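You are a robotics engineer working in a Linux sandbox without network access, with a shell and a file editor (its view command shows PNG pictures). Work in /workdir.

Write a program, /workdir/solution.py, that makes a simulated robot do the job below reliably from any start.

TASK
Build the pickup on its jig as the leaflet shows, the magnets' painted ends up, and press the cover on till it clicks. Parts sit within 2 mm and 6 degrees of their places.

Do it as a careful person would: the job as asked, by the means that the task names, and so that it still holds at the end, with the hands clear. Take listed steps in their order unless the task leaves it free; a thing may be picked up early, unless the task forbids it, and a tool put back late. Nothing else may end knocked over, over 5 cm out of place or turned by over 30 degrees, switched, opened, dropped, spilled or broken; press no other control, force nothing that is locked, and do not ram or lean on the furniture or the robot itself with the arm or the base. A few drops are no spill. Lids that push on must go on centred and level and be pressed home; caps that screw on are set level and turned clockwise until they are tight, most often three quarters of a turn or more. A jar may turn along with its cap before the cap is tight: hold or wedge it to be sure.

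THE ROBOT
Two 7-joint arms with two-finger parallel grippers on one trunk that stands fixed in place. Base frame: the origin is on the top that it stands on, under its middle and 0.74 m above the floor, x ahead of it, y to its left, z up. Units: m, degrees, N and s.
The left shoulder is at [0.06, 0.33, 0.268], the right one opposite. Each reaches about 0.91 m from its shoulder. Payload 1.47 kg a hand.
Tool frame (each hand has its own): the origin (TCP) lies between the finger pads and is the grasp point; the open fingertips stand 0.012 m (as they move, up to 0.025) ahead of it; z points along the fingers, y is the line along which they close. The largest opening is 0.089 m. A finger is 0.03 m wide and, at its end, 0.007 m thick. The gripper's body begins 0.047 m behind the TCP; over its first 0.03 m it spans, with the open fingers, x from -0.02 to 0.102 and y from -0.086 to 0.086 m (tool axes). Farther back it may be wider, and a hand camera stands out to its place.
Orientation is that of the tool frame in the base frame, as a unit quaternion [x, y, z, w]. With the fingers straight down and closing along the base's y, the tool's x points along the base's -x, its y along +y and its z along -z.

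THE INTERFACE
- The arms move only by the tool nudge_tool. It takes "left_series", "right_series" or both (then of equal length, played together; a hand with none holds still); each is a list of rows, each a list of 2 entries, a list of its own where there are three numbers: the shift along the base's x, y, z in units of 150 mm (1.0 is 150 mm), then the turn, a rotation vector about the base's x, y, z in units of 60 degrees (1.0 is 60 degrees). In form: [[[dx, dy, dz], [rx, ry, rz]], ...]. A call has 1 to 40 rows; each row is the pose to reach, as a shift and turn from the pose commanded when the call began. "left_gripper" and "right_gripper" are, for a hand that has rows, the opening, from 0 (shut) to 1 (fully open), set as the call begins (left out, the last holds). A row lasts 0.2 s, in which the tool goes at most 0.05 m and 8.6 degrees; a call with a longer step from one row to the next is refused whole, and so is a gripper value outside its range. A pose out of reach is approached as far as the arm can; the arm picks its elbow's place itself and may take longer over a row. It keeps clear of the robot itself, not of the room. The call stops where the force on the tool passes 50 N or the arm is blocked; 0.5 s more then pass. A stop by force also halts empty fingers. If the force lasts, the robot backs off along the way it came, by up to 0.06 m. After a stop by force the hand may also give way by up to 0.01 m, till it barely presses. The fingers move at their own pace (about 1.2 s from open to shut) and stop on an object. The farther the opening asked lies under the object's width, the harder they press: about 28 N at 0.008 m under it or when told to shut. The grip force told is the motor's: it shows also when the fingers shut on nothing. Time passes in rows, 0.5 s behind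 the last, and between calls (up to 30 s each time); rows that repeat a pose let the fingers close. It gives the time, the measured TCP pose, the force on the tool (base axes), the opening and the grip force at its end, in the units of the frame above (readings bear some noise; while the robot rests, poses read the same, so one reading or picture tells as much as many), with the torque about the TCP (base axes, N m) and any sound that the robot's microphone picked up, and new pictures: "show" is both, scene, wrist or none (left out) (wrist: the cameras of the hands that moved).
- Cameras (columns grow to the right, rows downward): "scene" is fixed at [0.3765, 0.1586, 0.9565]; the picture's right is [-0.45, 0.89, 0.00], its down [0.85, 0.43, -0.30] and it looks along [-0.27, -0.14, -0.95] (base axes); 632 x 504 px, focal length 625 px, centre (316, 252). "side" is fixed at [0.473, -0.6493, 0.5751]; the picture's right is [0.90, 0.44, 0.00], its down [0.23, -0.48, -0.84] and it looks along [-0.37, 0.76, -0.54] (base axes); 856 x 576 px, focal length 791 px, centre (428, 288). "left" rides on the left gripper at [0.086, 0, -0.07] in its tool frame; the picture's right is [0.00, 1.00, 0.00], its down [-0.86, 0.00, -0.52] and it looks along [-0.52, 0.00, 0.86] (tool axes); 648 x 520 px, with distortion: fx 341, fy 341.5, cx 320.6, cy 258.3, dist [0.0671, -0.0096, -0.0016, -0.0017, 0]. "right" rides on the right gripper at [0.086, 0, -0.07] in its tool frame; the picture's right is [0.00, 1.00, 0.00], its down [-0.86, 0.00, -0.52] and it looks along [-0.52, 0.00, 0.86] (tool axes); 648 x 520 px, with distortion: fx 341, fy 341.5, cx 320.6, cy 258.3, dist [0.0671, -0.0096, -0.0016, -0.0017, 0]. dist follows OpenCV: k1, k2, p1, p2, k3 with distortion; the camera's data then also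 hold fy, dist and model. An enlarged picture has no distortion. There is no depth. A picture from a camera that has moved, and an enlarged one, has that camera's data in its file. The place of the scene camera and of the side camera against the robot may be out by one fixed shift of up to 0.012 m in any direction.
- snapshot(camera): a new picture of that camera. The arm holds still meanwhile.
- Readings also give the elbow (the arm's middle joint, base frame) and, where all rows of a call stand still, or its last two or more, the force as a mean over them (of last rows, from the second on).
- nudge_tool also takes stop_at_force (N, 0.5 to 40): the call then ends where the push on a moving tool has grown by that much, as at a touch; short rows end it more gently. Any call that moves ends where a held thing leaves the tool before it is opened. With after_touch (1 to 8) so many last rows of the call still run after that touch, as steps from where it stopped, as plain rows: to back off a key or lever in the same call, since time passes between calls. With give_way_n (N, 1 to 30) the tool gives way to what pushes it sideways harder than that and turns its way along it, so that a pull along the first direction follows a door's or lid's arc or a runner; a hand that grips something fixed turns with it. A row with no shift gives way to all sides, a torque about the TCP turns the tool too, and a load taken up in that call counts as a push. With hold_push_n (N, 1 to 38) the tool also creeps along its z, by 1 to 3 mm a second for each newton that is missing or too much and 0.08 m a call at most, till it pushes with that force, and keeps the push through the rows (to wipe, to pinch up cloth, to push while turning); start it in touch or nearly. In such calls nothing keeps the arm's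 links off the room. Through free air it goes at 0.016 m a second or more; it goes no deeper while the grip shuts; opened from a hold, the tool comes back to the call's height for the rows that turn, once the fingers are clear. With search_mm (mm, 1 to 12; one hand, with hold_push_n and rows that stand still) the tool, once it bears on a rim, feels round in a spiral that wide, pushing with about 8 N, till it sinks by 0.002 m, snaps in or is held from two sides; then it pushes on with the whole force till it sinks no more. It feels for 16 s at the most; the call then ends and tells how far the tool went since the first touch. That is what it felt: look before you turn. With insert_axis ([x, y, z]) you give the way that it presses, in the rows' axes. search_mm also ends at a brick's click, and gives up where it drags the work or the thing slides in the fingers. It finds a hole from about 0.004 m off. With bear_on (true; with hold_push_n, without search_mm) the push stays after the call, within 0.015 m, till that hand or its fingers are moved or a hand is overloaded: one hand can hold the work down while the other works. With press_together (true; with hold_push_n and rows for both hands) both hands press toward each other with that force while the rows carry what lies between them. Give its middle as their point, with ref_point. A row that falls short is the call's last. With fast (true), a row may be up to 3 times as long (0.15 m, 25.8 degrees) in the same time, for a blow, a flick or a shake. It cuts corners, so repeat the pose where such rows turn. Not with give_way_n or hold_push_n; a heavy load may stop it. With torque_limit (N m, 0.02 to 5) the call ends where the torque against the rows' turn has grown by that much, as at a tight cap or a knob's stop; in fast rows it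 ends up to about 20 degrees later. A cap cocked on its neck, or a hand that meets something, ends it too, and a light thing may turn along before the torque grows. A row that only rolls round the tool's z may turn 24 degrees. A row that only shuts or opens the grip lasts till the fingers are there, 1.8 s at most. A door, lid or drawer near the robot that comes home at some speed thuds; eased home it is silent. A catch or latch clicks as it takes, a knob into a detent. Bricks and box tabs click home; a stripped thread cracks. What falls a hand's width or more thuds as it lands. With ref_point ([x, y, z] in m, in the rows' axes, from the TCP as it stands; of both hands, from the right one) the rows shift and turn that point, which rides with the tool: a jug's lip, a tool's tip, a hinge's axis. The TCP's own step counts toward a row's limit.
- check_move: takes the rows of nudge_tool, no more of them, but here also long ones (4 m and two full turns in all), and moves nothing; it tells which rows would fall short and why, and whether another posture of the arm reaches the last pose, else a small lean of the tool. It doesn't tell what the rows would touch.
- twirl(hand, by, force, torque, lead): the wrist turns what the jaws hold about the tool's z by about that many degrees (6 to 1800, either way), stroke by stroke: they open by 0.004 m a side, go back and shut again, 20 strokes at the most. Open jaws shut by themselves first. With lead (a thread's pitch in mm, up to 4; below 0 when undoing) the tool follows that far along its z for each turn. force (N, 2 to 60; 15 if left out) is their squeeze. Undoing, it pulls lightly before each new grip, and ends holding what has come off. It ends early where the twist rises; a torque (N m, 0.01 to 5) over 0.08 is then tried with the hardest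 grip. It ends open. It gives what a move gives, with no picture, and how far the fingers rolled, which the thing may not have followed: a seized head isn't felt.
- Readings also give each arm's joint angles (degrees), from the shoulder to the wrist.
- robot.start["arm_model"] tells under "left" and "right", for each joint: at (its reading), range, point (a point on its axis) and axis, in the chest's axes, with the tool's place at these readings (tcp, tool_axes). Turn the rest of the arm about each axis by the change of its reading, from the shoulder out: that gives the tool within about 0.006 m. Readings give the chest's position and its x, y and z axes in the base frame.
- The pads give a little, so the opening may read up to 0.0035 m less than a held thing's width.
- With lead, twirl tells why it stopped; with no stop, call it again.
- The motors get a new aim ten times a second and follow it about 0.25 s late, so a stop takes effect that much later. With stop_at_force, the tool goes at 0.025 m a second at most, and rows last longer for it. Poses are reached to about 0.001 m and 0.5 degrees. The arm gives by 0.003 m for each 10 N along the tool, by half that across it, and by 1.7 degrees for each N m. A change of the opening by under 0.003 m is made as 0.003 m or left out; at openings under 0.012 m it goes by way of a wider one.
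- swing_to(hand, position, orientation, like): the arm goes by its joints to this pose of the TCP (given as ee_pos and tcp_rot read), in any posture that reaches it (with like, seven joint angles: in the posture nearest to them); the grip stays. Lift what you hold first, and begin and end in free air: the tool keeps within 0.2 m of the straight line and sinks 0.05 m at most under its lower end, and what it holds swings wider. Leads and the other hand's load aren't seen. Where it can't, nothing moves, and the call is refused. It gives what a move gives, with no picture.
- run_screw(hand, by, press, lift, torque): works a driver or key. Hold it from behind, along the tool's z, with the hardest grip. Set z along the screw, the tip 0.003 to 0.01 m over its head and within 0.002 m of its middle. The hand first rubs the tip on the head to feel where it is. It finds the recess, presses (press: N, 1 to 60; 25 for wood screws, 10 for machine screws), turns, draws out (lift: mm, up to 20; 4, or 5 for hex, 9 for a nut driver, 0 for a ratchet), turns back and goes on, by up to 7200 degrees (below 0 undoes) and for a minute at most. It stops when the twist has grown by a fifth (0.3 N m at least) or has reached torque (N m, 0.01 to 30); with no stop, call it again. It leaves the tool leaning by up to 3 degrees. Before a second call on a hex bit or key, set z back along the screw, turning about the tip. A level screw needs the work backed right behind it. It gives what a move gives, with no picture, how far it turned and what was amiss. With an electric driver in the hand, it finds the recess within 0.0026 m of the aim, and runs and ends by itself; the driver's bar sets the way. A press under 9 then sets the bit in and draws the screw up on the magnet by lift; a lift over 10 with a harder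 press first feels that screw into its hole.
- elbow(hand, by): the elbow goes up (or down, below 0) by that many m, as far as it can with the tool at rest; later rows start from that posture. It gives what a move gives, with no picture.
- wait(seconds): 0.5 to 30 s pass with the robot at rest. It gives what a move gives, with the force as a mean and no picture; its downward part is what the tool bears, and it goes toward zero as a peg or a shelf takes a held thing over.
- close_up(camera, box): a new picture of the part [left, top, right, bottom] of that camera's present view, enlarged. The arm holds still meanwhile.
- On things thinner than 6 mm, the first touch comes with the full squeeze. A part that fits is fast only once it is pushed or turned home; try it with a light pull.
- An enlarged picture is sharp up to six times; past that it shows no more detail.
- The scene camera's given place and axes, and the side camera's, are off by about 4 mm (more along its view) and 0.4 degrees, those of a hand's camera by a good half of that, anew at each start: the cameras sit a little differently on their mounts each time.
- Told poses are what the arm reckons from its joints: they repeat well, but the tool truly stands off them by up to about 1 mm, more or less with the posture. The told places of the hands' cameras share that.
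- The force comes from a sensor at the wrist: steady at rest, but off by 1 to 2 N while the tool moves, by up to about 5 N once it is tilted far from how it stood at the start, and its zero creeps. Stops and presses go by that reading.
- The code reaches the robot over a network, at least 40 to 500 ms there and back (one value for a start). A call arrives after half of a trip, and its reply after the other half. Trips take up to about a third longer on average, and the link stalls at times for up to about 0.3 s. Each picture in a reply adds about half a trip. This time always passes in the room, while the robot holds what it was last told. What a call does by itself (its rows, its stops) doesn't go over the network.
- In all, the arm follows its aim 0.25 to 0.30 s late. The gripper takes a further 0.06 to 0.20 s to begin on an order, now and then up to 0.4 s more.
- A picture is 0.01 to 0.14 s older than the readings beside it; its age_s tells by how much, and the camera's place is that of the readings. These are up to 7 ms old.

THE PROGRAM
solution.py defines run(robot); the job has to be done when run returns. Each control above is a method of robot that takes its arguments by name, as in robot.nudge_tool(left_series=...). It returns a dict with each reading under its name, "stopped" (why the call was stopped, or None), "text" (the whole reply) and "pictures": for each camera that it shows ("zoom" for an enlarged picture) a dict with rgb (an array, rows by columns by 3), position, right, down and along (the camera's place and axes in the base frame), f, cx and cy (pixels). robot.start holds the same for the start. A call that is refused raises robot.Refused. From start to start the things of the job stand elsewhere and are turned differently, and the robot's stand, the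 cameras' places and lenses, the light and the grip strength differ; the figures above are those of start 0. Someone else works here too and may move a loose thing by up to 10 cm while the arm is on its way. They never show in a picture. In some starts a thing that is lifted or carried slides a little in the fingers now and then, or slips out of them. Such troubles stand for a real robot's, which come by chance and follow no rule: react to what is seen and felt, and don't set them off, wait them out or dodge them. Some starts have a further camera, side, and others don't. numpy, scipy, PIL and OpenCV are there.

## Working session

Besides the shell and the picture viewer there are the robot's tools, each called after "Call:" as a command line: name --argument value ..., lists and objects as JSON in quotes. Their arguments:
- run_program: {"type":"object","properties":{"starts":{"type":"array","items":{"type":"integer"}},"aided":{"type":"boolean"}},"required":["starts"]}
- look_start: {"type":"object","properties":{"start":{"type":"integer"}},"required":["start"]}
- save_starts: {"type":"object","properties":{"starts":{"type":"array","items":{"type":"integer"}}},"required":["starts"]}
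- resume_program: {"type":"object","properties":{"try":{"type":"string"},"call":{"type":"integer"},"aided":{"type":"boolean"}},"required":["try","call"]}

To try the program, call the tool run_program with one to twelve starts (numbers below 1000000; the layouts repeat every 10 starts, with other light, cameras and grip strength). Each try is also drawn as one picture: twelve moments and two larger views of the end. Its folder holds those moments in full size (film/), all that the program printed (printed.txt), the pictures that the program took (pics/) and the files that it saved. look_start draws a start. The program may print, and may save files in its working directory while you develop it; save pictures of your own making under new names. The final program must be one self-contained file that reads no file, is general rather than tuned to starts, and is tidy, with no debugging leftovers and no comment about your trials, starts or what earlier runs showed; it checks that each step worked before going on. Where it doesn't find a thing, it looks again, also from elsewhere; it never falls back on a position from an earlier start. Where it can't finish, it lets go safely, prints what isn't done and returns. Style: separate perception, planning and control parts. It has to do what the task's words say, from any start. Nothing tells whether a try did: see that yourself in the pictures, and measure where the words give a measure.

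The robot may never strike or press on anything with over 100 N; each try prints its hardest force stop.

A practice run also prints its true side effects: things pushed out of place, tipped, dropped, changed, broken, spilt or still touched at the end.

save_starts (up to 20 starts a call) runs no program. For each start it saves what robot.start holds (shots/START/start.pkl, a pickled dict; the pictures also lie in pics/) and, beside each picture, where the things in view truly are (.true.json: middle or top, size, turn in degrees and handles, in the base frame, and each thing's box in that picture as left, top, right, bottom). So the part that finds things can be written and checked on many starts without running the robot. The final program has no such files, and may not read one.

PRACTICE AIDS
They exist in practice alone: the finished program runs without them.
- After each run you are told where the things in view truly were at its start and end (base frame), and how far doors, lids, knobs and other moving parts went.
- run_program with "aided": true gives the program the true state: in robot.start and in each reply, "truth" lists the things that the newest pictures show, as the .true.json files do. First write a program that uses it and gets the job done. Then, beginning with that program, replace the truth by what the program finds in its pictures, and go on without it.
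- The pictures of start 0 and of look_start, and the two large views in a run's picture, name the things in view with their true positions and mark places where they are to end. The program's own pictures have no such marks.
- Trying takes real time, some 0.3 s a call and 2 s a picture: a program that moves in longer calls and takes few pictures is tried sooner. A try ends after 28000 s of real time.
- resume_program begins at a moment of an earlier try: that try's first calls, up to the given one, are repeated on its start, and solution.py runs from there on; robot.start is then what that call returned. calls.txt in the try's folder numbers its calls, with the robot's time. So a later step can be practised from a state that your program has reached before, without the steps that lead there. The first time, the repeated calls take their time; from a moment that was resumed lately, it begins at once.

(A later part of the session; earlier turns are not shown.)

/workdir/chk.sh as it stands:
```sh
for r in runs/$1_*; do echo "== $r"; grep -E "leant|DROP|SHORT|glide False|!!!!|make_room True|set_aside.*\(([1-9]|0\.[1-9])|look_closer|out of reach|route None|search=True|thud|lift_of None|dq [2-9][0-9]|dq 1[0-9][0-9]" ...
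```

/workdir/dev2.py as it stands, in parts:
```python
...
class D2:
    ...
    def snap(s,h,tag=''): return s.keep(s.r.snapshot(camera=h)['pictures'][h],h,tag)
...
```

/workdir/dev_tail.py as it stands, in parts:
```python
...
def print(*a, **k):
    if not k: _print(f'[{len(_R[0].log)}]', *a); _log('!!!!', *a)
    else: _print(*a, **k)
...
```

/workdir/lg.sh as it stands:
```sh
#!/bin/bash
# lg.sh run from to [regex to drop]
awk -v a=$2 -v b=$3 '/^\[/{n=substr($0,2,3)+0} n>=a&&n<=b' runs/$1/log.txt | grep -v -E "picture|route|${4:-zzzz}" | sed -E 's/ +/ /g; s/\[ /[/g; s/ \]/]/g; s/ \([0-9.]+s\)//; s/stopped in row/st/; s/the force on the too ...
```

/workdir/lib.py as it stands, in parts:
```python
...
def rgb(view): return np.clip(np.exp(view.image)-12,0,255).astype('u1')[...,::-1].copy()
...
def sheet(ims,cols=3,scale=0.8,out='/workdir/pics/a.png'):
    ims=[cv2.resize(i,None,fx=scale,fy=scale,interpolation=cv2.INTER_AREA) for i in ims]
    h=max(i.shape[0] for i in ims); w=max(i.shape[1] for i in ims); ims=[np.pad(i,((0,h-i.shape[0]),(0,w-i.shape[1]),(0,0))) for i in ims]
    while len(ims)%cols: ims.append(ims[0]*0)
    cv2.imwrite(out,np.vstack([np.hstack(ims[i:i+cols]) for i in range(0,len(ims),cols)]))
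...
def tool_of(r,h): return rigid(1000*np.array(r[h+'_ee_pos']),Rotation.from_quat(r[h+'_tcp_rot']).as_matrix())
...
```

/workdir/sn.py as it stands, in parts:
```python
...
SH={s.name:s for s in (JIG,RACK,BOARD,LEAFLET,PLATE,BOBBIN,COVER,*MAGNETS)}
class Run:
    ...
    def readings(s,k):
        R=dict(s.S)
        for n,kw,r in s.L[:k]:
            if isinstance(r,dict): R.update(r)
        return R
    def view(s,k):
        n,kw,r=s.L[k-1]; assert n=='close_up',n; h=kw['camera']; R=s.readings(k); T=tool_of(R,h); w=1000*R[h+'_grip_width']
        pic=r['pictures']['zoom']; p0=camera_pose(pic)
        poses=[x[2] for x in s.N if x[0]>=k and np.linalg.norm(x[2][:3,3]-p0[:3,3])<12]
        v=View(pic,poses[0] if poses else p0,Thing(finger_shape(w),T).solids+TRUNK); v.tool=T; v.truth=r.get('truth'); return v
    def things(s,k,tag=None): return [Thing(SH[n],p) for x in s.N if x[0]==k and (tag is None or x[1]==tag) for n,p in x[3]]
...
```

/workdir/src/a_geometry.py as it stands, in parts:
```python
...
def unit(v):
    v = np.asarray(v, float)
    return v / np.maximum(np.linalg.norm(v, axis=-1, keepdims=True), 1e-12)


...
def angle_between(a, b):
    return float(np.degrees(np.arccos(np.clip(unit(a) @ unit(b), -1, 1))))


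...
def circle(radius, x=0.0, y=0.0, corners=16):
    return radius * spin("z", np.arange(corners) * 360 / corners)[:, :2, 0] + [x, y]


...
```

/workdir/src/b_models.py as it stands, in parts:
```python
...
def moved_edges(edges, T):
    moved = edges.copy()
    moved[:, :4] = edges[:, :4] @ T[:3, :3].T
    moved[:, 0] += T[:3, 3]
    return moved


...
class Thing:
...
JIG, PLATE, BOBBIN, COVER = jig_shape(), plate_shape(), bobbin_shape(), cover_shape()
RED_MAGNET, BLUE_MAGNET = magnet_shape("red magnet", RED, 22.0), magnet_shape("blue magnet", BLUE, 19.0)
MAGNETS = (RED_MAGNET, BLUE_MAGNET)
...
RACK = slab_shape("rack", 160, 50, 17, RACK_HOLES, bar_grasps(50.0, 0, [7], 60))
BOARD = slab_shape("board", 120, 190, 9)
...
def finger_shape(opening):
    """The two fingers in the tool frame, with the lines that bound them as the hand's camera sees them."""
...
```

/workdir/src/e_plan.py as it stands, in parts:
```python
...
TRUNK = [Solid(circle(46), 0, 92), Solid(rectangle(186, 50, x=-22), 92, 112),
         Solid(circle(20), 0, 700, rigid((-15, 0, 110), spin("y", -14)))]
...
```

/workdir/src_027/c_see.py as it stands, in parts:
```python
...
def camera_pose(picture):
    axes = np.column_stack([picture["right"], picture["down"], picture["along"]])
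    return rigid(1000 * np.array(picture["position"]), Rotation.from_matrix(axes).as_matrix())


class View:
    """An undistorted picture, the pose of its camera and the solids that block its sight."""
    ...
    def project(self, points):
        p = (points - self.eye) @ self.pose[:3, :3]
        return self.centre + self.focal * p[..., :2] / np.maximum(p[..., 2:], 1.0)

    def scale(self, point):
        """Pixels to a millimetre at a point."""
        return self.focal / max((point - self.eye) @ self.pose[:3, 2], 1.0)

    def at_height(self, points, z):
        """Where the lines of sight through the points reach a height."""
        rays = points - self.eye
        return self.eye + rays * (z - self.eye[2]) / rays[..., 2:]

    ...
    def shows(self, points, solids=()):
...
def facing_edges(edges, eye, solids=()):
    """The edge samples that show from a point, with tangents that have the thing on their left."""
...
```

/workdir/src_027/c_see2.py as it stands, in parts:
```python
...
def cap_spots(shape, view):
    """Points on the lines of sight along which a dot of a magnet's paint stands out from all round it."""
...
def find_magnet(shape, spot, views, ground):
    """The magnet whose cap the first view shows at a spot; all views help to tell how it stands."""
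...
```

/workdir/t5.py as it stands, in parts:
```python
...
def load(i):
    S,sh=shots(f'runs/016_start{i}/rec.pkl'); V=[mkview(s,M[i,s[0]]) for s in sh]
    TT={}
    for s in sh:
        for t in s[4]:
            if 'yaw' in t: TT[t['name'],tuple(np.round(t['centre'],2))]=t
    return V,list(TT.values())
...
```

Call:
run_program --starts '[23,24,25,27,20,21]' --aided true

```text
start 23: the program ran to its end; ended at 430 s after 241 calls; force stops 0; side effects: none; picture: runs/028_start23/film.png
truly, at the start (base frame, m): copper base plate middle [0.114, 0.12, 0.018], turned -90.0 degrees; wound bobbin middle [0.171, 0.171, 0.017], turned 96.0 degrees; blue-tipped pole magnet middle [0.118, -0.195, 0.01], turned 172.0 degrees; blue-tipped pole magnet middle [0.227, -0.328, 0.01], turned 171.0 degrees; red-tipped pole magnet middle [0.209, -0.232, 0.011], turned -23.0 degrees; red-tipped pole magnet middle [0.177, -0.34, 0.021], turned 90.0 degrees; blue-tipped pole magnet middle [0.177, -0.268, 0.02], turned 90.0 degrees; blue-tipped pole magnet middle [0.177, -0.316, 0.02], turned 90.0 degrees; pickup cover middle [0.286, 0.097, 0.011], turned 84.0 degrees; pickup leaflet middle [0.502, -0.035, 0.133], turned -84.0 degrees; red plug middle [0.219, -0.7, 0.006], turned 90.0 degrees; red plug middle [0.259, -0.7, 0.006], turned 86.0 degrees; blue plug middle [0.301, -0.7, 0.006], turned 125.0 degrees; red patch lead middle [0.239, -0.617, 0.003]; blue plug middle [0.341, -0.7, 0.006], turned 87.0 degrees; blue patch lead middle [0.321, -0.616, 0.003]
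truly, at the end (base frame, m): copper base plate middle [0.163, -0.07, 0.028], turned -90.0 degrees; wound bobbin middle [0.163, -0.071, 0.037], turned -90.0 degrees; blue-tipped pole magnet middle [0.167, -0.055, 0.039], turned 166.0 degrees; blue-tipped pole magnet middle [0.167, -0.086, 0.039], turned 164.0 degrees; red-tipped pole magnet middle [0.167, -0.065, 0.04], turned -13.0 degrees; red-tipped pole magnet middle [0.167, -0.076, 0.04], turned 45.0 degrees; blue-tipped pole magnet middle [0.167, -0.045, 0.039], turned 90.0 degrees; blue-tipped pole magnet middle [0.167, -0.097, 0.039], turned 46.0 degrees; pickup cover middle [0.167, -0.07, 0.039], turned -90.0 degrees
[241] real 697 cpu 88 sim 430.2

start 24: the program ran to its end; ended at 951 s after 466 calls; force stops 0; side effects: none; picture: runs/028_start24/film.png
truly, at the start (base frame, m): copper base plate middle [0.108, 0.179, 0.018], turned -92.0 degrees; wound bobbin middle [0.172, 0.177, 0.017], turned -92.0 degrees; blue-tipped pole magnet middle [0.082, 0.063, 0.01], turned 96.0 degrees; blue-tipped pole magnet middle [0.177, -0.192, 0.02], turned 90.0 degrees; red-tipped pole magnet middle [0.223, -0.13, 0.011], turned 86.0 degrees; red-tipped pole magnet middle [0.142, -0.16, 0.011], turned -116.0 degrees; blue-tipped pole magnet middle [0.212, -0.185, 0.01], turned 80.0 degrees; blue-tipped pole magnet middle [0.22, -0.225, 0.01], turned -120.0 degrees; pickup cover middle [0.284, 0.126, 0.007], turned -119.0 degrees; pickup leaflet middle [0.483, 0.055, 0.133], turned -94.0 degrees; magnet rack middle [0.177, -0.18, 0.009], turned -90.0 degrees; pickup parts board middle [0.171, 0.177, 0.009], turned -92.0 degrees; pickup jig middle [0.167, 0.03, 0.019], turned -90.0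 degrees
truly, at the end (base frame, m): copper base plate middle [0.163, 0.03, 0.028], turned -90.0 degrees; wound bobbin middle [0.163, 0.03, 0.037], turned -90.0 degrees; blue-tipped pole magnet middle [0.167, 0.005, 0.039], turned 105.0 degrees; blue-tipped pole magnet middle [0.167, 0.046, 0.039], turned 88.0 degrees; red-tipped pole magnet middle [0.167, 0.025, 0.04], turned -165.0 degrees; red-tipped pole magnet middle [0.167, 0.036, 0.04], turned -83.0 degrees; blue-tipped pole magnet middle [0.167, 0.057, 0.039], turned 75.0 degrees; blue-tipped pole magnet middle [0.167, 0.015, 0.039], turned -109.0 degrees; pickup cover middle [0.167, 0.03, 0.039], turned -90.0 degrees
[91] red magnet in hole 3: stopped in row 8 (left hand): the held thing left the tool; the commanded pose is now the measured one
[157] red magnet in hole 4: stopped in row 5 (left hand): the held thing left the tool; the commanded pose is now the measured one
[196] red magnet in hole 4: it could not be made out well enough to take it
[221] red magnet in hole 4: it could not be made out well enough to take it
[246] red magnet in hole 4: it could not be made out well enough to take it
[269] red magnet in hole 4: it had to be set down for another grasp
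[302] red magnet in hole 4: no clear way for the left arm
[466] real 1591 cpu 342 sim 951.1

start 25: the program ran to its end; ended at 513 s after 311 calls; force stops 0; side effects: none; picture: runs/028_start25/film.png
truly, at the start (base frame, m): copper base plate middle [0.116, 0.054, 0.018], turned -93.0 degrees; wound bobbin middle [0.18, 0.05, 0.017], turned -93.0 degrees; blue-tipped pole magnet middle [0.28, -0.29, 0.01], turned -118.0 degrees; blue-tipped pole magnet middle [0.153, -0.347, 0.01], turned 29.0 degrees; red-tipped pole magnet middle [0.214, -0.308, 0.011], turned 69.0 degrees; red-tipped pole magnet middle [0.215, -0.366, 0.011], turned -122.0 degrees; blue-tipped pole magnet middle [0.184, -0.318, 0.02], turned 89.0 degrees; blue-tipped pole magnet middle [0.139, -0.381, 0.01], turned 173.0 degrees; pickup cover middle [0.241, 0.047, 0.016], turned -93.0 degrees; pickup leaflet middle [0.462, -0.066, 0.133], turned -83.0 degrees; red plug middle [0.219, -0.75, 0.006], turned 90.0 degrees; red patch lead middle [0.239, -0.667, 0.003]; red plug middle [0.259, -0.75, 0.006], turned 86.0 degrees; blue plug middle [0.301, -0.75, 0.006], turned 125.0 degrees; blue patch lead middle [0.321, -0.666, 0.003]; blue plug middle [0.341, -0.75, 0.006], turned 87.0 degrees
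truly, at the end (base frame, m): copper base plate middle [0.163, -0.12, 0.028], turned -90.0 degrees; wound bobbin middle [0.163, -0.12, 0.037], turned -90.0 degrees; blue-tipped pole magnet middle [0.167, -0.105, 0.039], turned -135.0 degrees; blue-tipped pole magnet middle [0.167, -0.146, 0.039], turned 36.0 degrees; red-tipped pole magnet middle [0.167, -0.126, 0.04], turned 15.0 degrees; red-tipped pole magnet middle [0.167, -0.115, 0.04], turned -94.0 degrees; blue-tipped pole magnet middle [0.167, -0.136, 0.039], turned 135.0 degrees; blue-tipped pole magnet middle [0.167, -0.094, 0.039], turned -81.0 degrees; pickup cover middle [0.167, -0.121, 0.039], turned -90.0 degrees
[311] real 802 cpu 109 sim 512.5

start 27: the program ran to its end; ended at 785 s after 363 calls; force stops 0; side effects: none; picture: runs/028_start27/film.png
truly, at the start (base frame, m): copper base plate middle [0.108, 0.146, 0.018], turned -79.0 degrees; wound bobbin middle [0.172, 0.191, 0.017], turned 72.0 degrees; blue-tipped pole magnet middle [0.288, -0.131, 0.01], turned 28.0 degrees; blue-tipped pole magnet middle [0.218, -0.263, 0.003], turned -175.0 degrees; red-tipped pole magnet middle [0.199, -0.218, 0.021], turned 69.0 degrees; red-tipped pole magnet middle [0.207, -0.194, 0.021], turned 82.0 degrees; blue-tipped pole magnet middle [0.205, -0.287, 0.01], turned -102.0 degrees; blue-tipped pole magnet middle [0.173, -0.285, 0.02], turned 69.0 degrees; pickup cover middle [0.282, 0.178, 0.013], turned -120.0 degrees; pickup leaflet middle [0.499, -0.032, 0.133], turned -76.0 degrees; red plug middle [0.259, -0.65, 0.006], turned 86.0 degrees; blue plug middle [0.301, -0.65, 0.006], turned 125.0 degrees; red plug middle [0.219, -0.65, 0.006], turned 90.0 degrees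; blue plug middle [0.341, -0.65, 0.006], turned 87.0 degrees; yellow plug middle [0.383, -0.65, 0.006], turned 96.0 degrees; red patch lead middle [0.239, -0.567, 0.003]
truly, at the end (base frame, m): copper base plate middle [0.163, -0.02, 0.028], turned -90.0 degrees; wound bobbin middle [0.163, -0.02, 0.037], turned -90.0 degrees; blue-tipped pole magnet middle [0.167, -0.004, 0.039], turned 31.0 degrees; blue-tipped pole magnet middle [0.167, -0.045, 0.039], turned -1.0 degrees; red-tipped pole magnet middle [0.167, -0.014, 0.04], turned 75.0 degrees; red-tipped pole magnet middle [0.167, -0.024, 0.04], turned 46.0 degrees; blue-tipped pole magnet middle [0.167, -0.035, 0.039], turned -135.0 degrees; blue-tipped pole magnet middle [0.167, 0.007, 0.039], turned 165.0 degrees; pickup cover middle [0.167, -0.02, 0.039], turned -90.0 degrees
[213] blue magnet in hole 6: it had to be set down for another grasp
[259] blue magnet in hole 6: it could not be made out well enough to take it
[284] blue magnet in hole 6: it could not be made out well enough to take it
[305] blue magnet in hole 6: the left hand fell short of its pose
[363] real 1370 cpu 285 sim 785.3

start 20: the program ran to its end; ended at 636 s after 345 calls; force stops 0; side effects: none; picture: runs/028_start20/film.png
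truly, at the start (base frame, m): copper base plate middle [0.188, -0.175, 0.018], turned 92.0 degrees; wound bobbin middle [0.113, -0.235, 0.017], turned 162.0 degrees; blue-tipped pole magnet middle [0.219, -0.036, 0.01], turned 3.0 degrees; red-tipped pole magnet middle [0.166, 0.228, 0.011], turned -4.0 degrees; red-tipped pole magnet middle [0.165, 0.171, 0.011], turned 44.0 degrees; blue-tipped pole magnet middle [0.075, 0.136, 0.01], turned -132.0 degrees; blue-tipped pole magnet middle [0.123, 0.216, 0.02], turned -90.0 degrees; pickup cover middle [0.023, -0.14, 0.013], turned -77.0 degrees; magnet rack middle [0.123, 0.18, 0.009], turned 90.0 degrees; pickup parts board middle [0.125, -0.178, 0.009], turned 92.0 degrees; pickup jig middle [0.133, -0.03, 0.019], turned 90.0 degrees
truly, at the end (base frame, m): copper base plate middle [0.137, -0.03, 0.028], turned 90.0 degrees; wound bobbin middle [0.137, -0.031, 0.037], turned 90.0 degrees; blue-tipped pole magnet middle [0.133, -0.015, 0.039], turned 37.0 degrees; blue-tipped pole magnet middle [0.133, -0.004, 0.039], turned -21.0 degrees; red-tipped pole magnet middle [0.133, -0.025, 0.04], turned 64.0 degrees; red-tipped pole magnet middle [0.133, -0.036, 0.04], turned -28.0 degrees; blue-tipped pole magnet middle [0.133, -0.046, 0.039], turned -135.0 degrees; blue-tipped pole magnet middle [0.132, -0.056, 0.039], turned -90.0 degrees; pickup cover middle [0.133, -0.031, 0.039], turned -90.0 degrees
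[77] bobbin: stopped in row 15 (left hand): the held thing left the tool; the commanded pose is now the measured one
[345] real 1107 cpu 204 sim 635.7

start 21: the program ran to its end; ended at 450 s after 287 calls; force stops 0; side effects: none; picture: runs/028_start21/film.png
truly, at the start (base frame, m): copper base plate middle [0.116, 0.02, 0.018], turned -88.0 degrees; wound bobbin middle [0.18, 0.022, 0.017], turned -88.0 degrees; blue-tipped pole magnet middle [0.103, -0.237, 0.01], turned -164.0 degrees; blue-tipped pole magnet middle [0.208, -0.401, 0.01], turned 106.0 degrees; red-tipped pole magnet middle [0.177, -0.344, 0.021], turned 90.0 degrees; red-tipped pole magnet middle [0.144, -0.406, 0.011], turned 37.0 degrees; blue-tipped pole magnet middle [0.215, -0.369, 0.01], turned -91.0 degrees; blue-tipped pole magnet middle [0.134, -0.431, 0.01], turned -4.0 degrees; pickup cover middle [0.24, 0.025, 0.016], turned -88.0 degrees; pickup leaflet middle [0.477, -0.176, 0.133], turned -76.0 degrees; red plug middle [0.219, -0.8, 0.006], turned 90.0 degrees; red patch lead middle [0.24, -0.717, 0.003]; red plug middle [0.259, -0.8, 0.006], turned 86.0 degrees; pickup parts board middle [0.179, 0.022, 0.009], turned -88.0 degrees; pickup jig middle [0.167, -0.17, 0.019], turned -90.0 degrees; blue plug middle [0.301, -0.8, 0.006], turned 125.0 degrees
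truly, at the end (base frame, m): copper base plate middle [0.163, -0.17, 0.028], turned -90.0 degrees; wound bobbin middle [0.163, -0.17, 0.037], turned -90.0 degrees; blue-tipped pole magnet middle [0.167, -0.186, 0.039], turned -148.0 degrees; blue-tipped pole magnet middle [0.167, -0.144, 0.039], turned 165.0 degrees; red-tipped pole magnet middle [0.167, -0.165, 0.04], turned 90.0 degrees; red-tipped pole magnet middle [0.167, -0.176, 0.04], turned 137.0 degrees; blue-tipped pole magnet middle [0.167, -0.155, 0.039], turned -19.0 degrees; blue-tipped pole magnet middle [0.167, -0.196, 0.039], turned 96.0 degrees; pickup cover middle [0.167, -0.17, 0.039], turned -90.0 degrees
[287] real 760 cpu 104 sim 450.1
```

```bash
cd /workdir; sh chk.sh 028 150 12; grep -h "glide" runs/028_*/log.txt | sed -E 's/.*drift//' | awk '{gsub(/[\[\]]/," "); m=0; for(i=1;i<=NF;i++){v=$i<0?-$i:$i; if(v>m)m=v}; printf "%d ", m}'
```

```text
== runs/028_start20
[77 171] !!!! bobbin: stopped in row 15 (left hand): the held thing left the tool; the commanded pose is now the measured one
[118 252] look_closer None (0.9s)
[146 291] insert search=True lift 6.8 
[161 309] look_closer None (1.7s)
[263 472] insert search=True lift 8.7 
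[311 578] look_closer None (1.2s)
[345 636] !!!! real 1107 cpu 204 sim 635.7
refused 0
== runs/028_start21
[28 82] look_closer None (3.0s)
[58 124] insert search=True lift 10.6 (0.5s)
[64 131] insert search=True lift 4.2 
[122 209] insert search=True lift 3.0 
[131 230] swing r [281.3 13.1 847.2] w 40.0  [131 -52 -39 97 -137 11 127] dq 94 
[287 450] !!!! real 760 cpu 104 sim 450.1
refused 0
== runs/028_start23
[241 430] !!!! real 697 cpu 88 sim 430.2
refused 0
== runs/028_start24
[91 171] !!!! red magnet in hole 3: stopped in row 8 (left hand): the held thing left the tool; the commanded pose is now the measured one
[131 271] look_closer None (1.2s)
[136 296] look_closer None (0.9s)
[141 317] look_closer None (0.9s)
[157 359] !!!! red magnet in hole 4: stopped in row 5 (left hand): the held thing left the tool; the commanded pose is now the measured one
[173 404] look_closer None (1.6s)
[178 416] look_closer None (1.5s)
[183 430] look_closer None (1.5s)
[188 443] look_closer None (1.5s)
[193 457] look_closer None (1.2s)
[196 462] !!!! red magnet in hole 4: it could not be made out well enough to take it
[198 470] look_closer None (1.0s)
refused 8
== runs/028_start25
[157 262] insert search=True lift 10.8 
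[189 311] look_closer None (2.3s)
[203 337] make_room True (1.1s)
[222 386] swing r [442.1 -506.6 968.9] w 12.8  [28 -21 -34 71 15 18 13] dq 56 
[311 512] !!!! real 802 cpu 109 sim 512.5
refused 0
== runs/028_start27
[167 279] insert search=True lift 7.1 
[195 319] look_closer None (0.9s)
[213 347] set_aside None (0.1s)
[213 347] !!!! blue magnet in hole 6: it had to be set down for another grasp
[216 368] look_closer None (0.6s)
[221 390] look_closer None (0.6s)
[246 471] look_closer None (0.6s)
[251 493] look_closer None (0.4s)
[256 515] look_closer None (0.3s)
[259 519] !!!! blue magnet in hole 6: it could not be made out well enough to take it
[261 536] look_closer None (0.3s)
[266 557] look_closer None (0.3s)
refused 2
0 0 1 0 2 1 0 0 0 1 2 0 1 1 0 0 1 1 1 1 1 0 1 2 1 1 3 8 1 1 0 28 2 2 1 1 1 2 2 0 1 1 0 1 1 0 2 1 2 1 2 2 2 0 1 1 
```

```bash
cd /workdir; ./lg.sh 028_start24 150 200 "swing|<(jig|rack|board|cover|blue)" | cut -c1-170
```

```text
[150 346] review 
 <red ma [204.3 -74.8 3.1] y157 t90.0 s0.68/1.00 err[-0.2 0.8 0.1] tt90>
[150 346] follow_up <opt left c126 [232.9 -84.1 25.2] lean0 yaw-18 g0 [104 6 -37 130 5 45 46]>
[151 348] nudge l [233. -83.7 121.1] w 12.7 F [0.5 0.6 -1.1] [102 6 -35 130 4 45 46] 
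[152 350] nudge l [232.3 -84.6 59.8] w 12.7 F [0.5 0.6 -0.7] [99 14 -31 133 13 36 40] 
[153 350] measure <red ma [204. -77.2 3.1] y-10 t90.0 s0.84/1.00 err[-0.2 -0.4 0.1] tt90>
[153 350] follow_up <opt left c126 [233.4 -83.1 25.2] lean0 yaw-11 g0 [105 6 -38 131 5 45 52]>
[154 352] nudge l [233.2 -83.7 54.8] w 12.7 F [0.6 0.7 -0.7] [100 15 -32 133 14 35 46] 
[155 356] nudge l [233.3 -83.3 25.3] w 12.7 F [0.5 0.7 0.] [97 20 -29 133 18 31 42] stop_at_force=4 st 17 (left hand): touch
[156 357] nudge l [233.3 -83.3 25.2] w 6.5 F [0.7 0.7 -0.4] [97 20 -29 133 18 31 42] 
[157 359] nudge l [233.5 -82.9 59.4] w 0.0 F [0.9 0.3 -0.6] [99 14 -31 133 13 36 46] st 5 (left hand): the held thing left the tool; the commanded pose is now the measure
[157 359] !!!! red magnet in hole 4: st 5 (left hand): the held thing left the tool; the commanded pose is now the measured one
[158 360] nudge l [233.5 -82.3 120.8] w 0.0 F [0.7 0.8 -1.2] [100 5 -33 131 4 45 53] 
[170 382] review 
[170 382] review 
 <red ma [203.3 -71.3 3.1] y114 t90.0 s0.85/1.00 err[-1.5 -0.5 0.1] tt90>
[170 382] review 
 <red ma [207.8 -72.7 3.1] y111 t90.0 s0.85/1.00 err[2.7 -2. 0.1] tt90>
[170 382] plan_pick <opt left c1046 [222. -79.1 25.5] lean0 yaw21 g30 [66 3 2 132 0 45 89]>
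[173 404] review 
 <red ma [213.3 -88.9 -0.] y90 t0.0 s0.73/1.00 err[4.3 -7.9 8.] tt90>
[173 404] look_closer None
[173 404] plan_pick <opt left c22 [213.3 -88.9 39.7] lean0 yaw-45 g0 [73 4 -3 131 0 45 25]>
[175 409] nudge l [213.7 -88.7 121.] w 12.7 F [0.6 0.7 -1.] [73 4 -3 131 0 45 25] 
[176 409] review 
 <red ma [200.9 -72.3 3.1] y124 t90.0 s0.71/1.00 err[-1.7 -0.3 0.1] tt90>
[176 409] follow_up None
[176 409] plan_pick <opt left c1044 [213.8 -76.6 25.5] lean0 yaw36 g30 [77 2 -8 133 0 44 104]>
[178 416] review 
 <red ma [213.6 -90.3 -0.] y90 t0.0 s0.77/1.00 err[4.6 -9.3 8.] tt90>
[178 416] look_closer None
[178 416] plan_pick <opt left c21 [213.6 -90.3 39.7] lean0 yaw-45 g0 [73 4 -3 131 0 45 25]>
[180 422] nudge l [213.7 -90.1 121.2] w 12.7 F [0.5 0.5 -1.] [63 4 7 131 -1 45 26] 
[181 422] review 
 <red ma [204.3 -70.5 3.1] y151 t90.0 s0.67/1.00 err[0. 0.6 0.1] tt90>
[181 422] follow_up None
[181 422] plan_pick <opt left c1047 [216.2 -77. 25.5] lean0 yaw26 g30 [65 2 4 133 0 44 95]>
[183 430] review 
 <red ma [213.5 -90.4 -0.] y90 t0.0 s0.76/1.00 err[4.5 -9.4 8.] tt90>
[183 430] look_closer None
[183 430] plan_pick <opt left c21 [213.5 -90.4 39.7] lean0 yaw-45 g0 [73 4 -3 131 0 45 25]>
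[185 436] nudge l [213.4 -89.9 121.2] w 12.7 F [0.4 0.4 -1.] [70 4 0 131 0 45 25] 
[186 436] review 
 <red ma [200.5 -72.4 3.1] y128 t90.0 s0.71/1.00 err[-1.9 -0.2 0.1] tt90>
[186 436] follow_up None
[186 436] plan_pick <opt left c1044 [213.5 -76.4 25.5] lean0 yaw37 g30 [64 2 5 133 0 44 106]>
[188 443] review 
 <red ma [213.4 -90.4 -0.] y90 t0.0 s0.73/1.00 err[4.4 -9.4 8.] tt90>
[188 443] look_closer None
[188 443] plan_pick <opt left c21 [213.4 -90.4 39.7] lean0 yaw-45 g0 [73 4 -3 131 0 45 25]>
[190 449] nudge l [213.5 -89.9 121.1] w 12.7 F [0.7 0.4 -0.9] [66 5 4 130 -1 45 26] 
[191 449] review 
 <red ma [200.7 -72.3 3.1] y127 t90.0 s0.70/1.00 err[-1.8 -0.1 0.1] tt90>
[191 449] follow_up None
[191 449] plan_pick <opt left c1045 [213.7 -76.3 25.5] lean0 yaw37 g30 [63 2 6 133 0 44 106]>
[193 457] review 
 <red ma [213.6 -90.5 -0.] y90 t0.0 s0.75/1.00 err[4.6 -9.5 8.] tt90>
[193 457] look_closer None
[193 457] plan_pick <opt left c20 [213.6 -90.5 39.7] lean0 yaw-45 g0 [73 4 -3 131 0 45 25]>
[195 462] nudge l [213.8 -90.3 121.8] w 12.7 F [0.9 0.2 -1.3] [63 4 7 130 -1 45 26] 
[196 462] review 
 <red ma [206.6 -68.9 3.1] y105 t90.0 s0.67/1.00 err[0.8 1.5 0.1] tt90>
[196 462] follow_up None
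[196 462] !!!! red magnet in hole 4: it could not be made out well enough to take it
[196 462] plan_pick <opt left c1048 [217.4 -77.2 25.5] lean0 yaw17 g30 [73 3 -4 133 0 44 85]>
[198 470] review 
 <red ma [213.5 -89.9 -0.] y90 t0.0 s0.74/1.00 err[4.5 -8.9 8.] tt90>
[198 470] look_closer None
[198 470] plan_pick <opt left c22 [213.5 -89.9 39.7] lean0 yaw-45 g0 [73 4 -3 131 0 45 25]>
[200 475] nudge l [213.1 -89.4 121.4] w 12.7 F [0.3 0.1 -1.6] [70 4 0 131 0 45 25] 
```

```bash
cd /workdir; cat sn.py; cat lib.py | head -30; ./lg.sh 028_start27 212 310 "swing|<(jig|rack|board|cover)|review|look_closer" | cut -c1-150 | head -40
```

```text
exec(open('/workdir/lib.py').read())
SH={s.name:s for s in (JIG,RACK,BOARD,LEAFLET,PLATE,BOBBIN,COVER,*MAGNETS)}
class Run:
    def __init__(s,run):
        s.dir=f'/workdir/runs/{run}'; s.S,s.L=pickle.load(open(s.dir+'/rec.pkl','rb')); s.N=pickle.load(open(s.dir+'/snap.pkl','rb'))
    def readings(s,k):
        R=dict(s.S)
        for n,kw,r in s.L[:k]:
            if isinstance(r,dict): R.update(r)
        return R
    def view(s,k):
        n,kw,r=s.L[k-1]; assert n=='close_up',n; h=kw['camera']; R=s.readings(k); T=tool_of(R,h); w=1000*R[h+'_grip_width']
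        pic=r['pictures']['zoom']; p0=camera_pose(pic)
        poses=[x[2] for x in s.N if x[0]>=k and np.linalg.norm(x[2][:3,3]-p0[:3,3])<12]
        v=View(pic,poses[0] if poses else p0,Thing(finger_shape(w),T).solids+TRUNK); v.tool=T; v.truth=r.get('truth'); return v
    def things(s,k,tag=None): return [Thing(SH[n],p) for x in s.N if x[0]==k and (tag is None or x[1]==tag) for n,p in x[3]]
if __name__=='__main__':
    R=Run(sys.argv[1]); ims=[]
    for a in sys.argv[2:]:
        k=int(a.strip('r')); v=R.view(k); im=rgb(v) if 'r' in a else draw(v,R.things(k)); cv2.putText(im,str(k),(5,25),0,0.8,(0,255,255),2); ims.append(im)
    sheet(ims,2 if len(ims)<=4 else 3,1.0 if len(ims)<=4 else 0.8)
import pickle,glob,sys,time
for _f in sorted(glob.glob('/workdir/src/*.py')):
    exec(compile(open(_f).read(),_f,'exec'))
np.set_printoptions(precision=2,suppress=True,linewidth=170)
def rgb(view): return np.clip(np.exp(view.image)-12,0,255).astype('u1')[...,::-1].copy()
def draw(view,things,im=None,col=(0,255,0)):
    im=rgb(view) if im is None else im
    for t in things:
        e=facing_edges(moved_edges(t.shape.edges,t.pose),view.eye,t.solids); e=e[view.shows(e[:,0])]
        for x in view.project(e[:,0]): cv2.circle(im,(int(x[0]*16),int(x[1]*16)),14,col,-1,cv2.LINE_AA,4)
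    return im
def sheet(ims,cols=3,scale=0.8,out='/workdir/pics/a.png'):
    ims=[cv2.resize(i,None,fx=scale,fy=scale,interpolation=cv2.INTER_AREA) for i in ims]
    h=max(i.shape[0] for i in ims); w=max(i.shape[1] for i in ims); ims=[np.pad(i,((0,h-i.shape[0]),(0,w-i.shape[1]),(0,0))) for i in ims]
    while len(ims)%cols: ims.append(ims[0]*0)
    cv2.imwrite(out,np.vstack([np.hstack(ims[i:i+cols]) for i in range(0,len(ims),cols)]))
CAM=rigid((85.5,0,-70.2),Rotation.from_matrix([[0,-0.8563,-0.5165],[1,0,0],[0,-0.5165,0.8563]]).as_matrix())
class Replay:
    """Feeds recorded replies to the program's classes, in order."""
    class Refused(Exception): pass
    def __init__(s,path): s.start,s.log=pickle.load(open(path,'rb')); s.i=0
def tool_of(r,h): return rigid(1000*np.array(r[h+'_ee_pos']),Rotation.from_quat(r[h+'_tcp_rot']).as_matrix())
def shots(path):
    """(hand, picture, tool, opening, truth, index) of every close_up of a record"""
    S,L=pickle.load(open(path,'rb')); out=[]; R=dict(S)
    for i,(n,k,r) in enumerate(L):
        if isinstance(r,dict): R.update(r)
        if n=='close_up' and isinstance(r,dict):
            h=k['camera']; out.append((h,r['pictures']['zoom'],tool_of(R,h),1000*R[h+'_grip_width'],r.get('truth'),i))
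    return S,out
[212 346] nudge l [257.8 -266.1 25.7] w 29.3 F [0.1 0. 0.] [70 44 2 87 -2 48 57] 
[213 347] nudge l [258. -266. 49.4] w 29.3 F [0. 0.2 0.] [70 42 2 87 -2 51 57] 
[213 347] set_aside None
[213 347] !!!! blue magnet in hole 6: it had to be set down for another grasp
[213 347] plan_pick <opt left c174 [249.1 -280.8 25.2] lean0 yaw-86 g0 [38 53 55 77 -44 72 9]>
[214 364] nudge l [257.9 -265.8 120.3] w 29.3 F [-0.1 -0.3 -0.5] [70 36 3 84 -2 59 57] 
 <blue m [250.1 -271. -0.] y69 t0.0 s0.67/1.00 err[2.1 -7. 6.5] tt90>
[216 368] plan_pick <opt left c27 [250.1 -271. 36.7] lean0 yaw129 g0 [60 38 17 82 -12 61 -151]>
[218 373] nudge l [250.4 -270.9 121.4] w 13.3 F [0.2 -0.1 -0.1] [58 38 20 83 -14 61 -150] 
 <blue m [245.9 -254.9 3.1] y106 t90.0 s0.71/1.00 err[0.2 -0.1 0.1] tt90>
[219 373] follow_up None
[219 373] plan_pick <opt left c181 [252.6 -281.1 25.2] lean0 yaw-76 g0 [102 49 -45 77 35 68 -21]>
 <blue m [248.2 -253.9 3.1] y95 t90.0 s0.86/1.00 err[1.1 0.7 0.1] tt90>
[221 390] plan_pick <opt left c168 [250.7 -280.8 25.2] lean0 yaw-85 g0 [39 52 53 77 -42 71 9]>
[221 390] make_room False
[221 390] explore 11
[224 413] nudge l [250.9 -280.7 121.2] w 13.3 F [0. -0.1 0.1] [40 51 50 77 -39 70 8] 
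 <blue m [249.4 -253.4 3.1] y86 t90.0 s0.77/1.00 err[1.2 1.1 0.1] tt90>
[225 413] follow_up <opt left c168 [248.9 -280.4 25.2] lean0 yaw-91 g0 [38 52 54 77 -43 71 4]>
[226 414] nudge l [249.3 -280.1 121.2] w 13.3 F [0.5 -0.3 -0.2] [39 51 52 78 -40 70 2] 
[227 416] nudge l [249.7 -279.9 59.] w 13.3 F [0.5 -0.3 -0.1] [40 55 48 80 -43 64 4] 
[228 416] measure None
[229 418] nudge l [248.5 -280.7 120.6] w 13.3 F [0.4 -0.1 -0.1] [39 51 52 78 -40 70 2] 
[229 418] explore 5
 <blue m [340.8 -282. 3.1] y-81 t90.0 s0.89/1.00 err[-0.1 -1.3 0.1] tt90>
[243 443] plan_pick <opt left c187 [346.8 -308.4 25.2] lean0 yaw-77 g0 [46 66 52 47 -46 83 4]>
 <blue m [344.5 -297.3 -0.] y69 t0.0 s0.72/1.00 err[1.5 -7.3 6.5] tt90>
[246 471] plan_pick <opt left c24 [344.5 -297.3 36.7] lean0 yaw-156 g0 [65 52 1 57 0 71 -90]>
[248 476] nudge l [344. -297.3 121.7] w 13.3 F [0.1 -0.1 -0.1] [64 52 4 57 -3 71 -89] 
 <blue m [341.9 -280.1 3.1] y-84 t90.0 s0.77/1.00 err[0.9 0.6 0.1] tt90>
[249 476] follow_up None
[249 476] plan_pick <opt left c194 [347.5 -306.6 25.2] lean0 yaw-78 g0 [44 66 55 48 -49 83 4]>
 <blue m [345.2 -298.1 -0.] y69 t0.0 s0.71/1.00 err[2.2 -8.1 6.5] tt90>
[251 493] plan_pick <opt left c26 [345.2 -298.1 36.7] lean0 yaw144 g0 [65 53 1 56 -1 71 -150]>
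[253 498] nudge l [345.1 -298.5 121.5] w 13.3 F [0.1 0.1 -0.2] [64 53 4 55 -3 72 -149] 
 <blue m [345. -281. 3.1] y73 t90.0 s0.72/1.00 err[2.3 -0.5 0.1] tt90>
[254 498] follow_up None
[254 498] plan_pick <opt left c163 [345.8 -308. 25.2] lean0 yaw-88 g0 [47 64 47 48 -42 81 -8]>
 <blue m [345.2 -297.1 -0.] y69 t0.0 s0.69/1.00 err[2.2 -7.1 6.5] tt90>
[256 515] plan_pick <opt left c26 [345.2 -297.1 36.7] lean0 yaw144 g0 [65 52 1 57 -1 71 -150]>
```

```bash
cd /workdir; cat > crop.py <<'E'
# crop.py RUN x y z radius k1 k2 ... : enlarged crops round a point
exec(open('sn.py').read().split("if __name__")[0])
def crop(v,p,r,size=240,things=()):
    c=v.project(np.array(p,float)); s=size/(2*r*v.scale(np.array(p,float)))
    im=cv2.warpAffine(rgb(v),np.array([[s,0,size/2-s*c[0]],[0,s,size/2-s*c[1]]]),(size,size),flags=cv2.INTER_CUBIC)
    for t,col in zip(things,[(0,255,0),(0,255,255),(255,0,255)]*9):
        e=facing_edges(moved_edges(t.shape.edges,t.pose),v.eye,t.solids); e=e[v.shows(e[:,0])]
        for x in (v.project(e[:,0])-c)*s+size/2: cv2.circle(im,(int(x[0]*16),int(x[1]*16)),10,col,-1,cv2.LINE_AA,4)
    return im
if __name__=='__main__':
    ims=[]
    for spec in sys.argv[1:]:
        run,p,ks=spec.split(':'); R=Run(run); *p,r=map(float,p.split(','))
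        for k in ks.split(','):
            v=R.view(int(k.strip('d'))); im=crop(v,p,r,things=R.things(int(k.strip('d'))) if 'd' in k else ()); cv2.putText(im,f'{k} {v.scale(np.array(p)):.1f}',(5,18),0,0.55,(0,255,255),1); ims.append(im)
    sheet(ims,5,1.0)
E
python3 crop.py 028_start24:208,-80,3,26:150,153,173,176,181 028_start27:246,-265,3,26:216,219,221,225,228 028_start27:343,-290,3,26:246,249,254,256,259
```

```text
(no output)
```

View /workdir/pics/a.png

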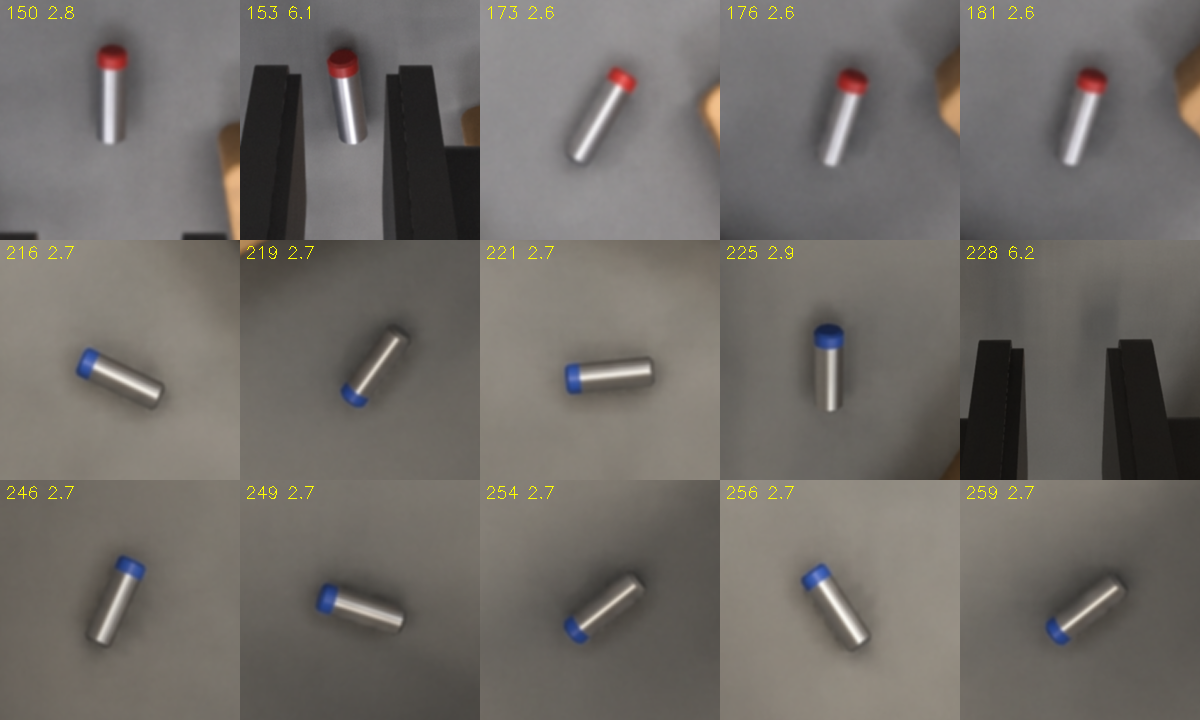

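```bash
cd /workdir; cat > t55.py <<'E'
# collect review views with magnets + truth for offline tests
exec(open('sn.py').read().split("if __name__")[0])
import os,random
random.seed(1); out=[]
N={'pickup jig':JIG,'magnet rack':RACK,'pickup parts board':BOARD}
for d in sorted(glob.glob('runs/0*')):
    if not os.path.exists(d+'/snap.pkl') or int(d[5:8])<21: continue
    try: R=Run(d[5:])
    except Exception: continue
    seq=[]
    for k,tag,pose,things in R.N:
        if tag!='review': continue
        ks=[j for j in range(k,max(k-16,0),-1) if R.L[j-1][0]=='close_up' and isinstance(R.L[j-1][2],dict) and np.linalg.norm(camera_pose(R.L[j-1][2]['pictures']['zoom'])[:3,3]-pose[:3,3])<12]
        if not ks: continue
        j=ks[0]; r=R.L[j-1][2]; h=R.L[j-1][1]['camera']; rd=R.readings(j)
        mags=[(RED_MAGNET.name if x['name'][0]=='r' else BLUE_MAGNET.name,np.array(x['centre'])*1e3,x.get('tilt')) for x in r.get('truth') or [] if 'pole magnet' in x['name']]
        seq.append(dict(run=d[5:],k=j,pic=r['pictures']['zoom'],pose=pose,tool=tool_of(rd,h),w=1000*rd[h+'_grip_width'],mags=mags,ground=[(n,p) for n,p in things if n in('jig','rack','board')]))
    ly=[i for i,s in enumerate(seq) if any(m[2] and m[2]>45 for m in s['mags'])]
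    if ly: keep=sorted(set(j for i in ly[:14] for j in (i-1,i) if j>=0))
    else: keep=list(range(0,9)) if random.random()<0.35 else []
    out+=[seq[i] for i in keep if i<len(seq)]
pickle.dump(out,open('mags.pkl','wb')); print(len(out),len({s['run'] for s in out}))
E
python3 t55.py
cat > t56.py <<'E'
exec(open('sn.py').read().split("if __name__")[0])
D=pickle.load(open('mags.pkl','rb')); part=int(sys.argv[1]); runs=sorted({s['run'] for s in D})[part::2]; res=[]; last=None
for s in D:
    if s['run'] not in runs: continue
    if s['run']!=last: rays={m:[] for m in MAGNETS}; last=s['run']
    v=View(s['pic'],s['pose'],Thing(finger_shape(s['w']),s['tool']).solids+TRUNK); G=[Thing(SH[n],p) for n,p in s['ground']]
    for shape in MAGNETS:
        spots=cap_spots(shape,v)
        for spot in spots:
            ray=unit(spot-v.eye); c=[(np.linalg.norm(np.cross(m[1]-v.eye,ray)),i) for i,m in enumerate(s['mags']) if m[0]==shape.name]
            if not c or min(c)[0]>13: continue
            _,centre,tilt=s['mags'][min(c)[1]]
            if tilt is None or (centre[2]>30): continue
            f=find_magnet(shape,spot,[v],G,*([rays[shape][-12:]] if len(sys.argv)>2 else []))
            if not f: continue
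            ang=angle_between(f.pose[:3,2],v.at_height(spot,centre[2])-centre) if tilt>45 and f.lies else 0
            res.append((s['run'],s['k'],tilt>45,f.lies,np.linalg.norm(f.middle-centre),ang,f.support,np.linalg.norm(v.eye-centre),centre))
        rays[shape]+=[(v.eye,spot) for spot in spots]
pickle.dump(res,open(f'res{part}.pkl','wb'))
E
cat > t57.py <<'E'
import pickle,numpy as np
R=pickle.load(open('res0.pkl','rb'))+pickle.load(open('res1.pkl','rb'))
for name,sel in (('near',lambda r:r[7]<300),('far',lambda r:r[7]>=300)):
    for ly in (False,True):
        A=[r for r in R if r[2]==ly and sel(r)]; bad=[r for r in A if r[3]!=ly or r[4]>6]
        print(name,'lying' if ly else 'standing',len(A),'wrong kind',sum(r[3]!=ly for r in A),'off>6',sum(r[3]==ly and r[4]>6 for r in A),'angle pct',np.percentile([r[5] for r in A if r[3]==ly],[50,80,95]).round(1) if ly else '',[(r[0][:3]+r[0][9:],r[1]) for r in bad[:6]] if name=='near' else '')
E
time (python3 t56.py 0 & python3 t56.py 1; wait); python3 t57.py
```

```text
248 23
near standing 249 wrong kind 1 off>6 0 angle pct  [('02735', 137)]
near lying 54 wrong kind 5 off>6 0 angle pct [ 3.6  8.6 14.6] [('02737', 82), ('02824', 131), ('02824', 136), ('02824', 141), ('02827', 216)]
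far standing 248 wrong kind 0 off>6 0 angle pct  
far lying 25 wrong kind 2 off>6 0 angle pct [ 8.9 17.9 22. ] 
real	1m18.234s
user	2m17.677s
sys	0m2.974s
```

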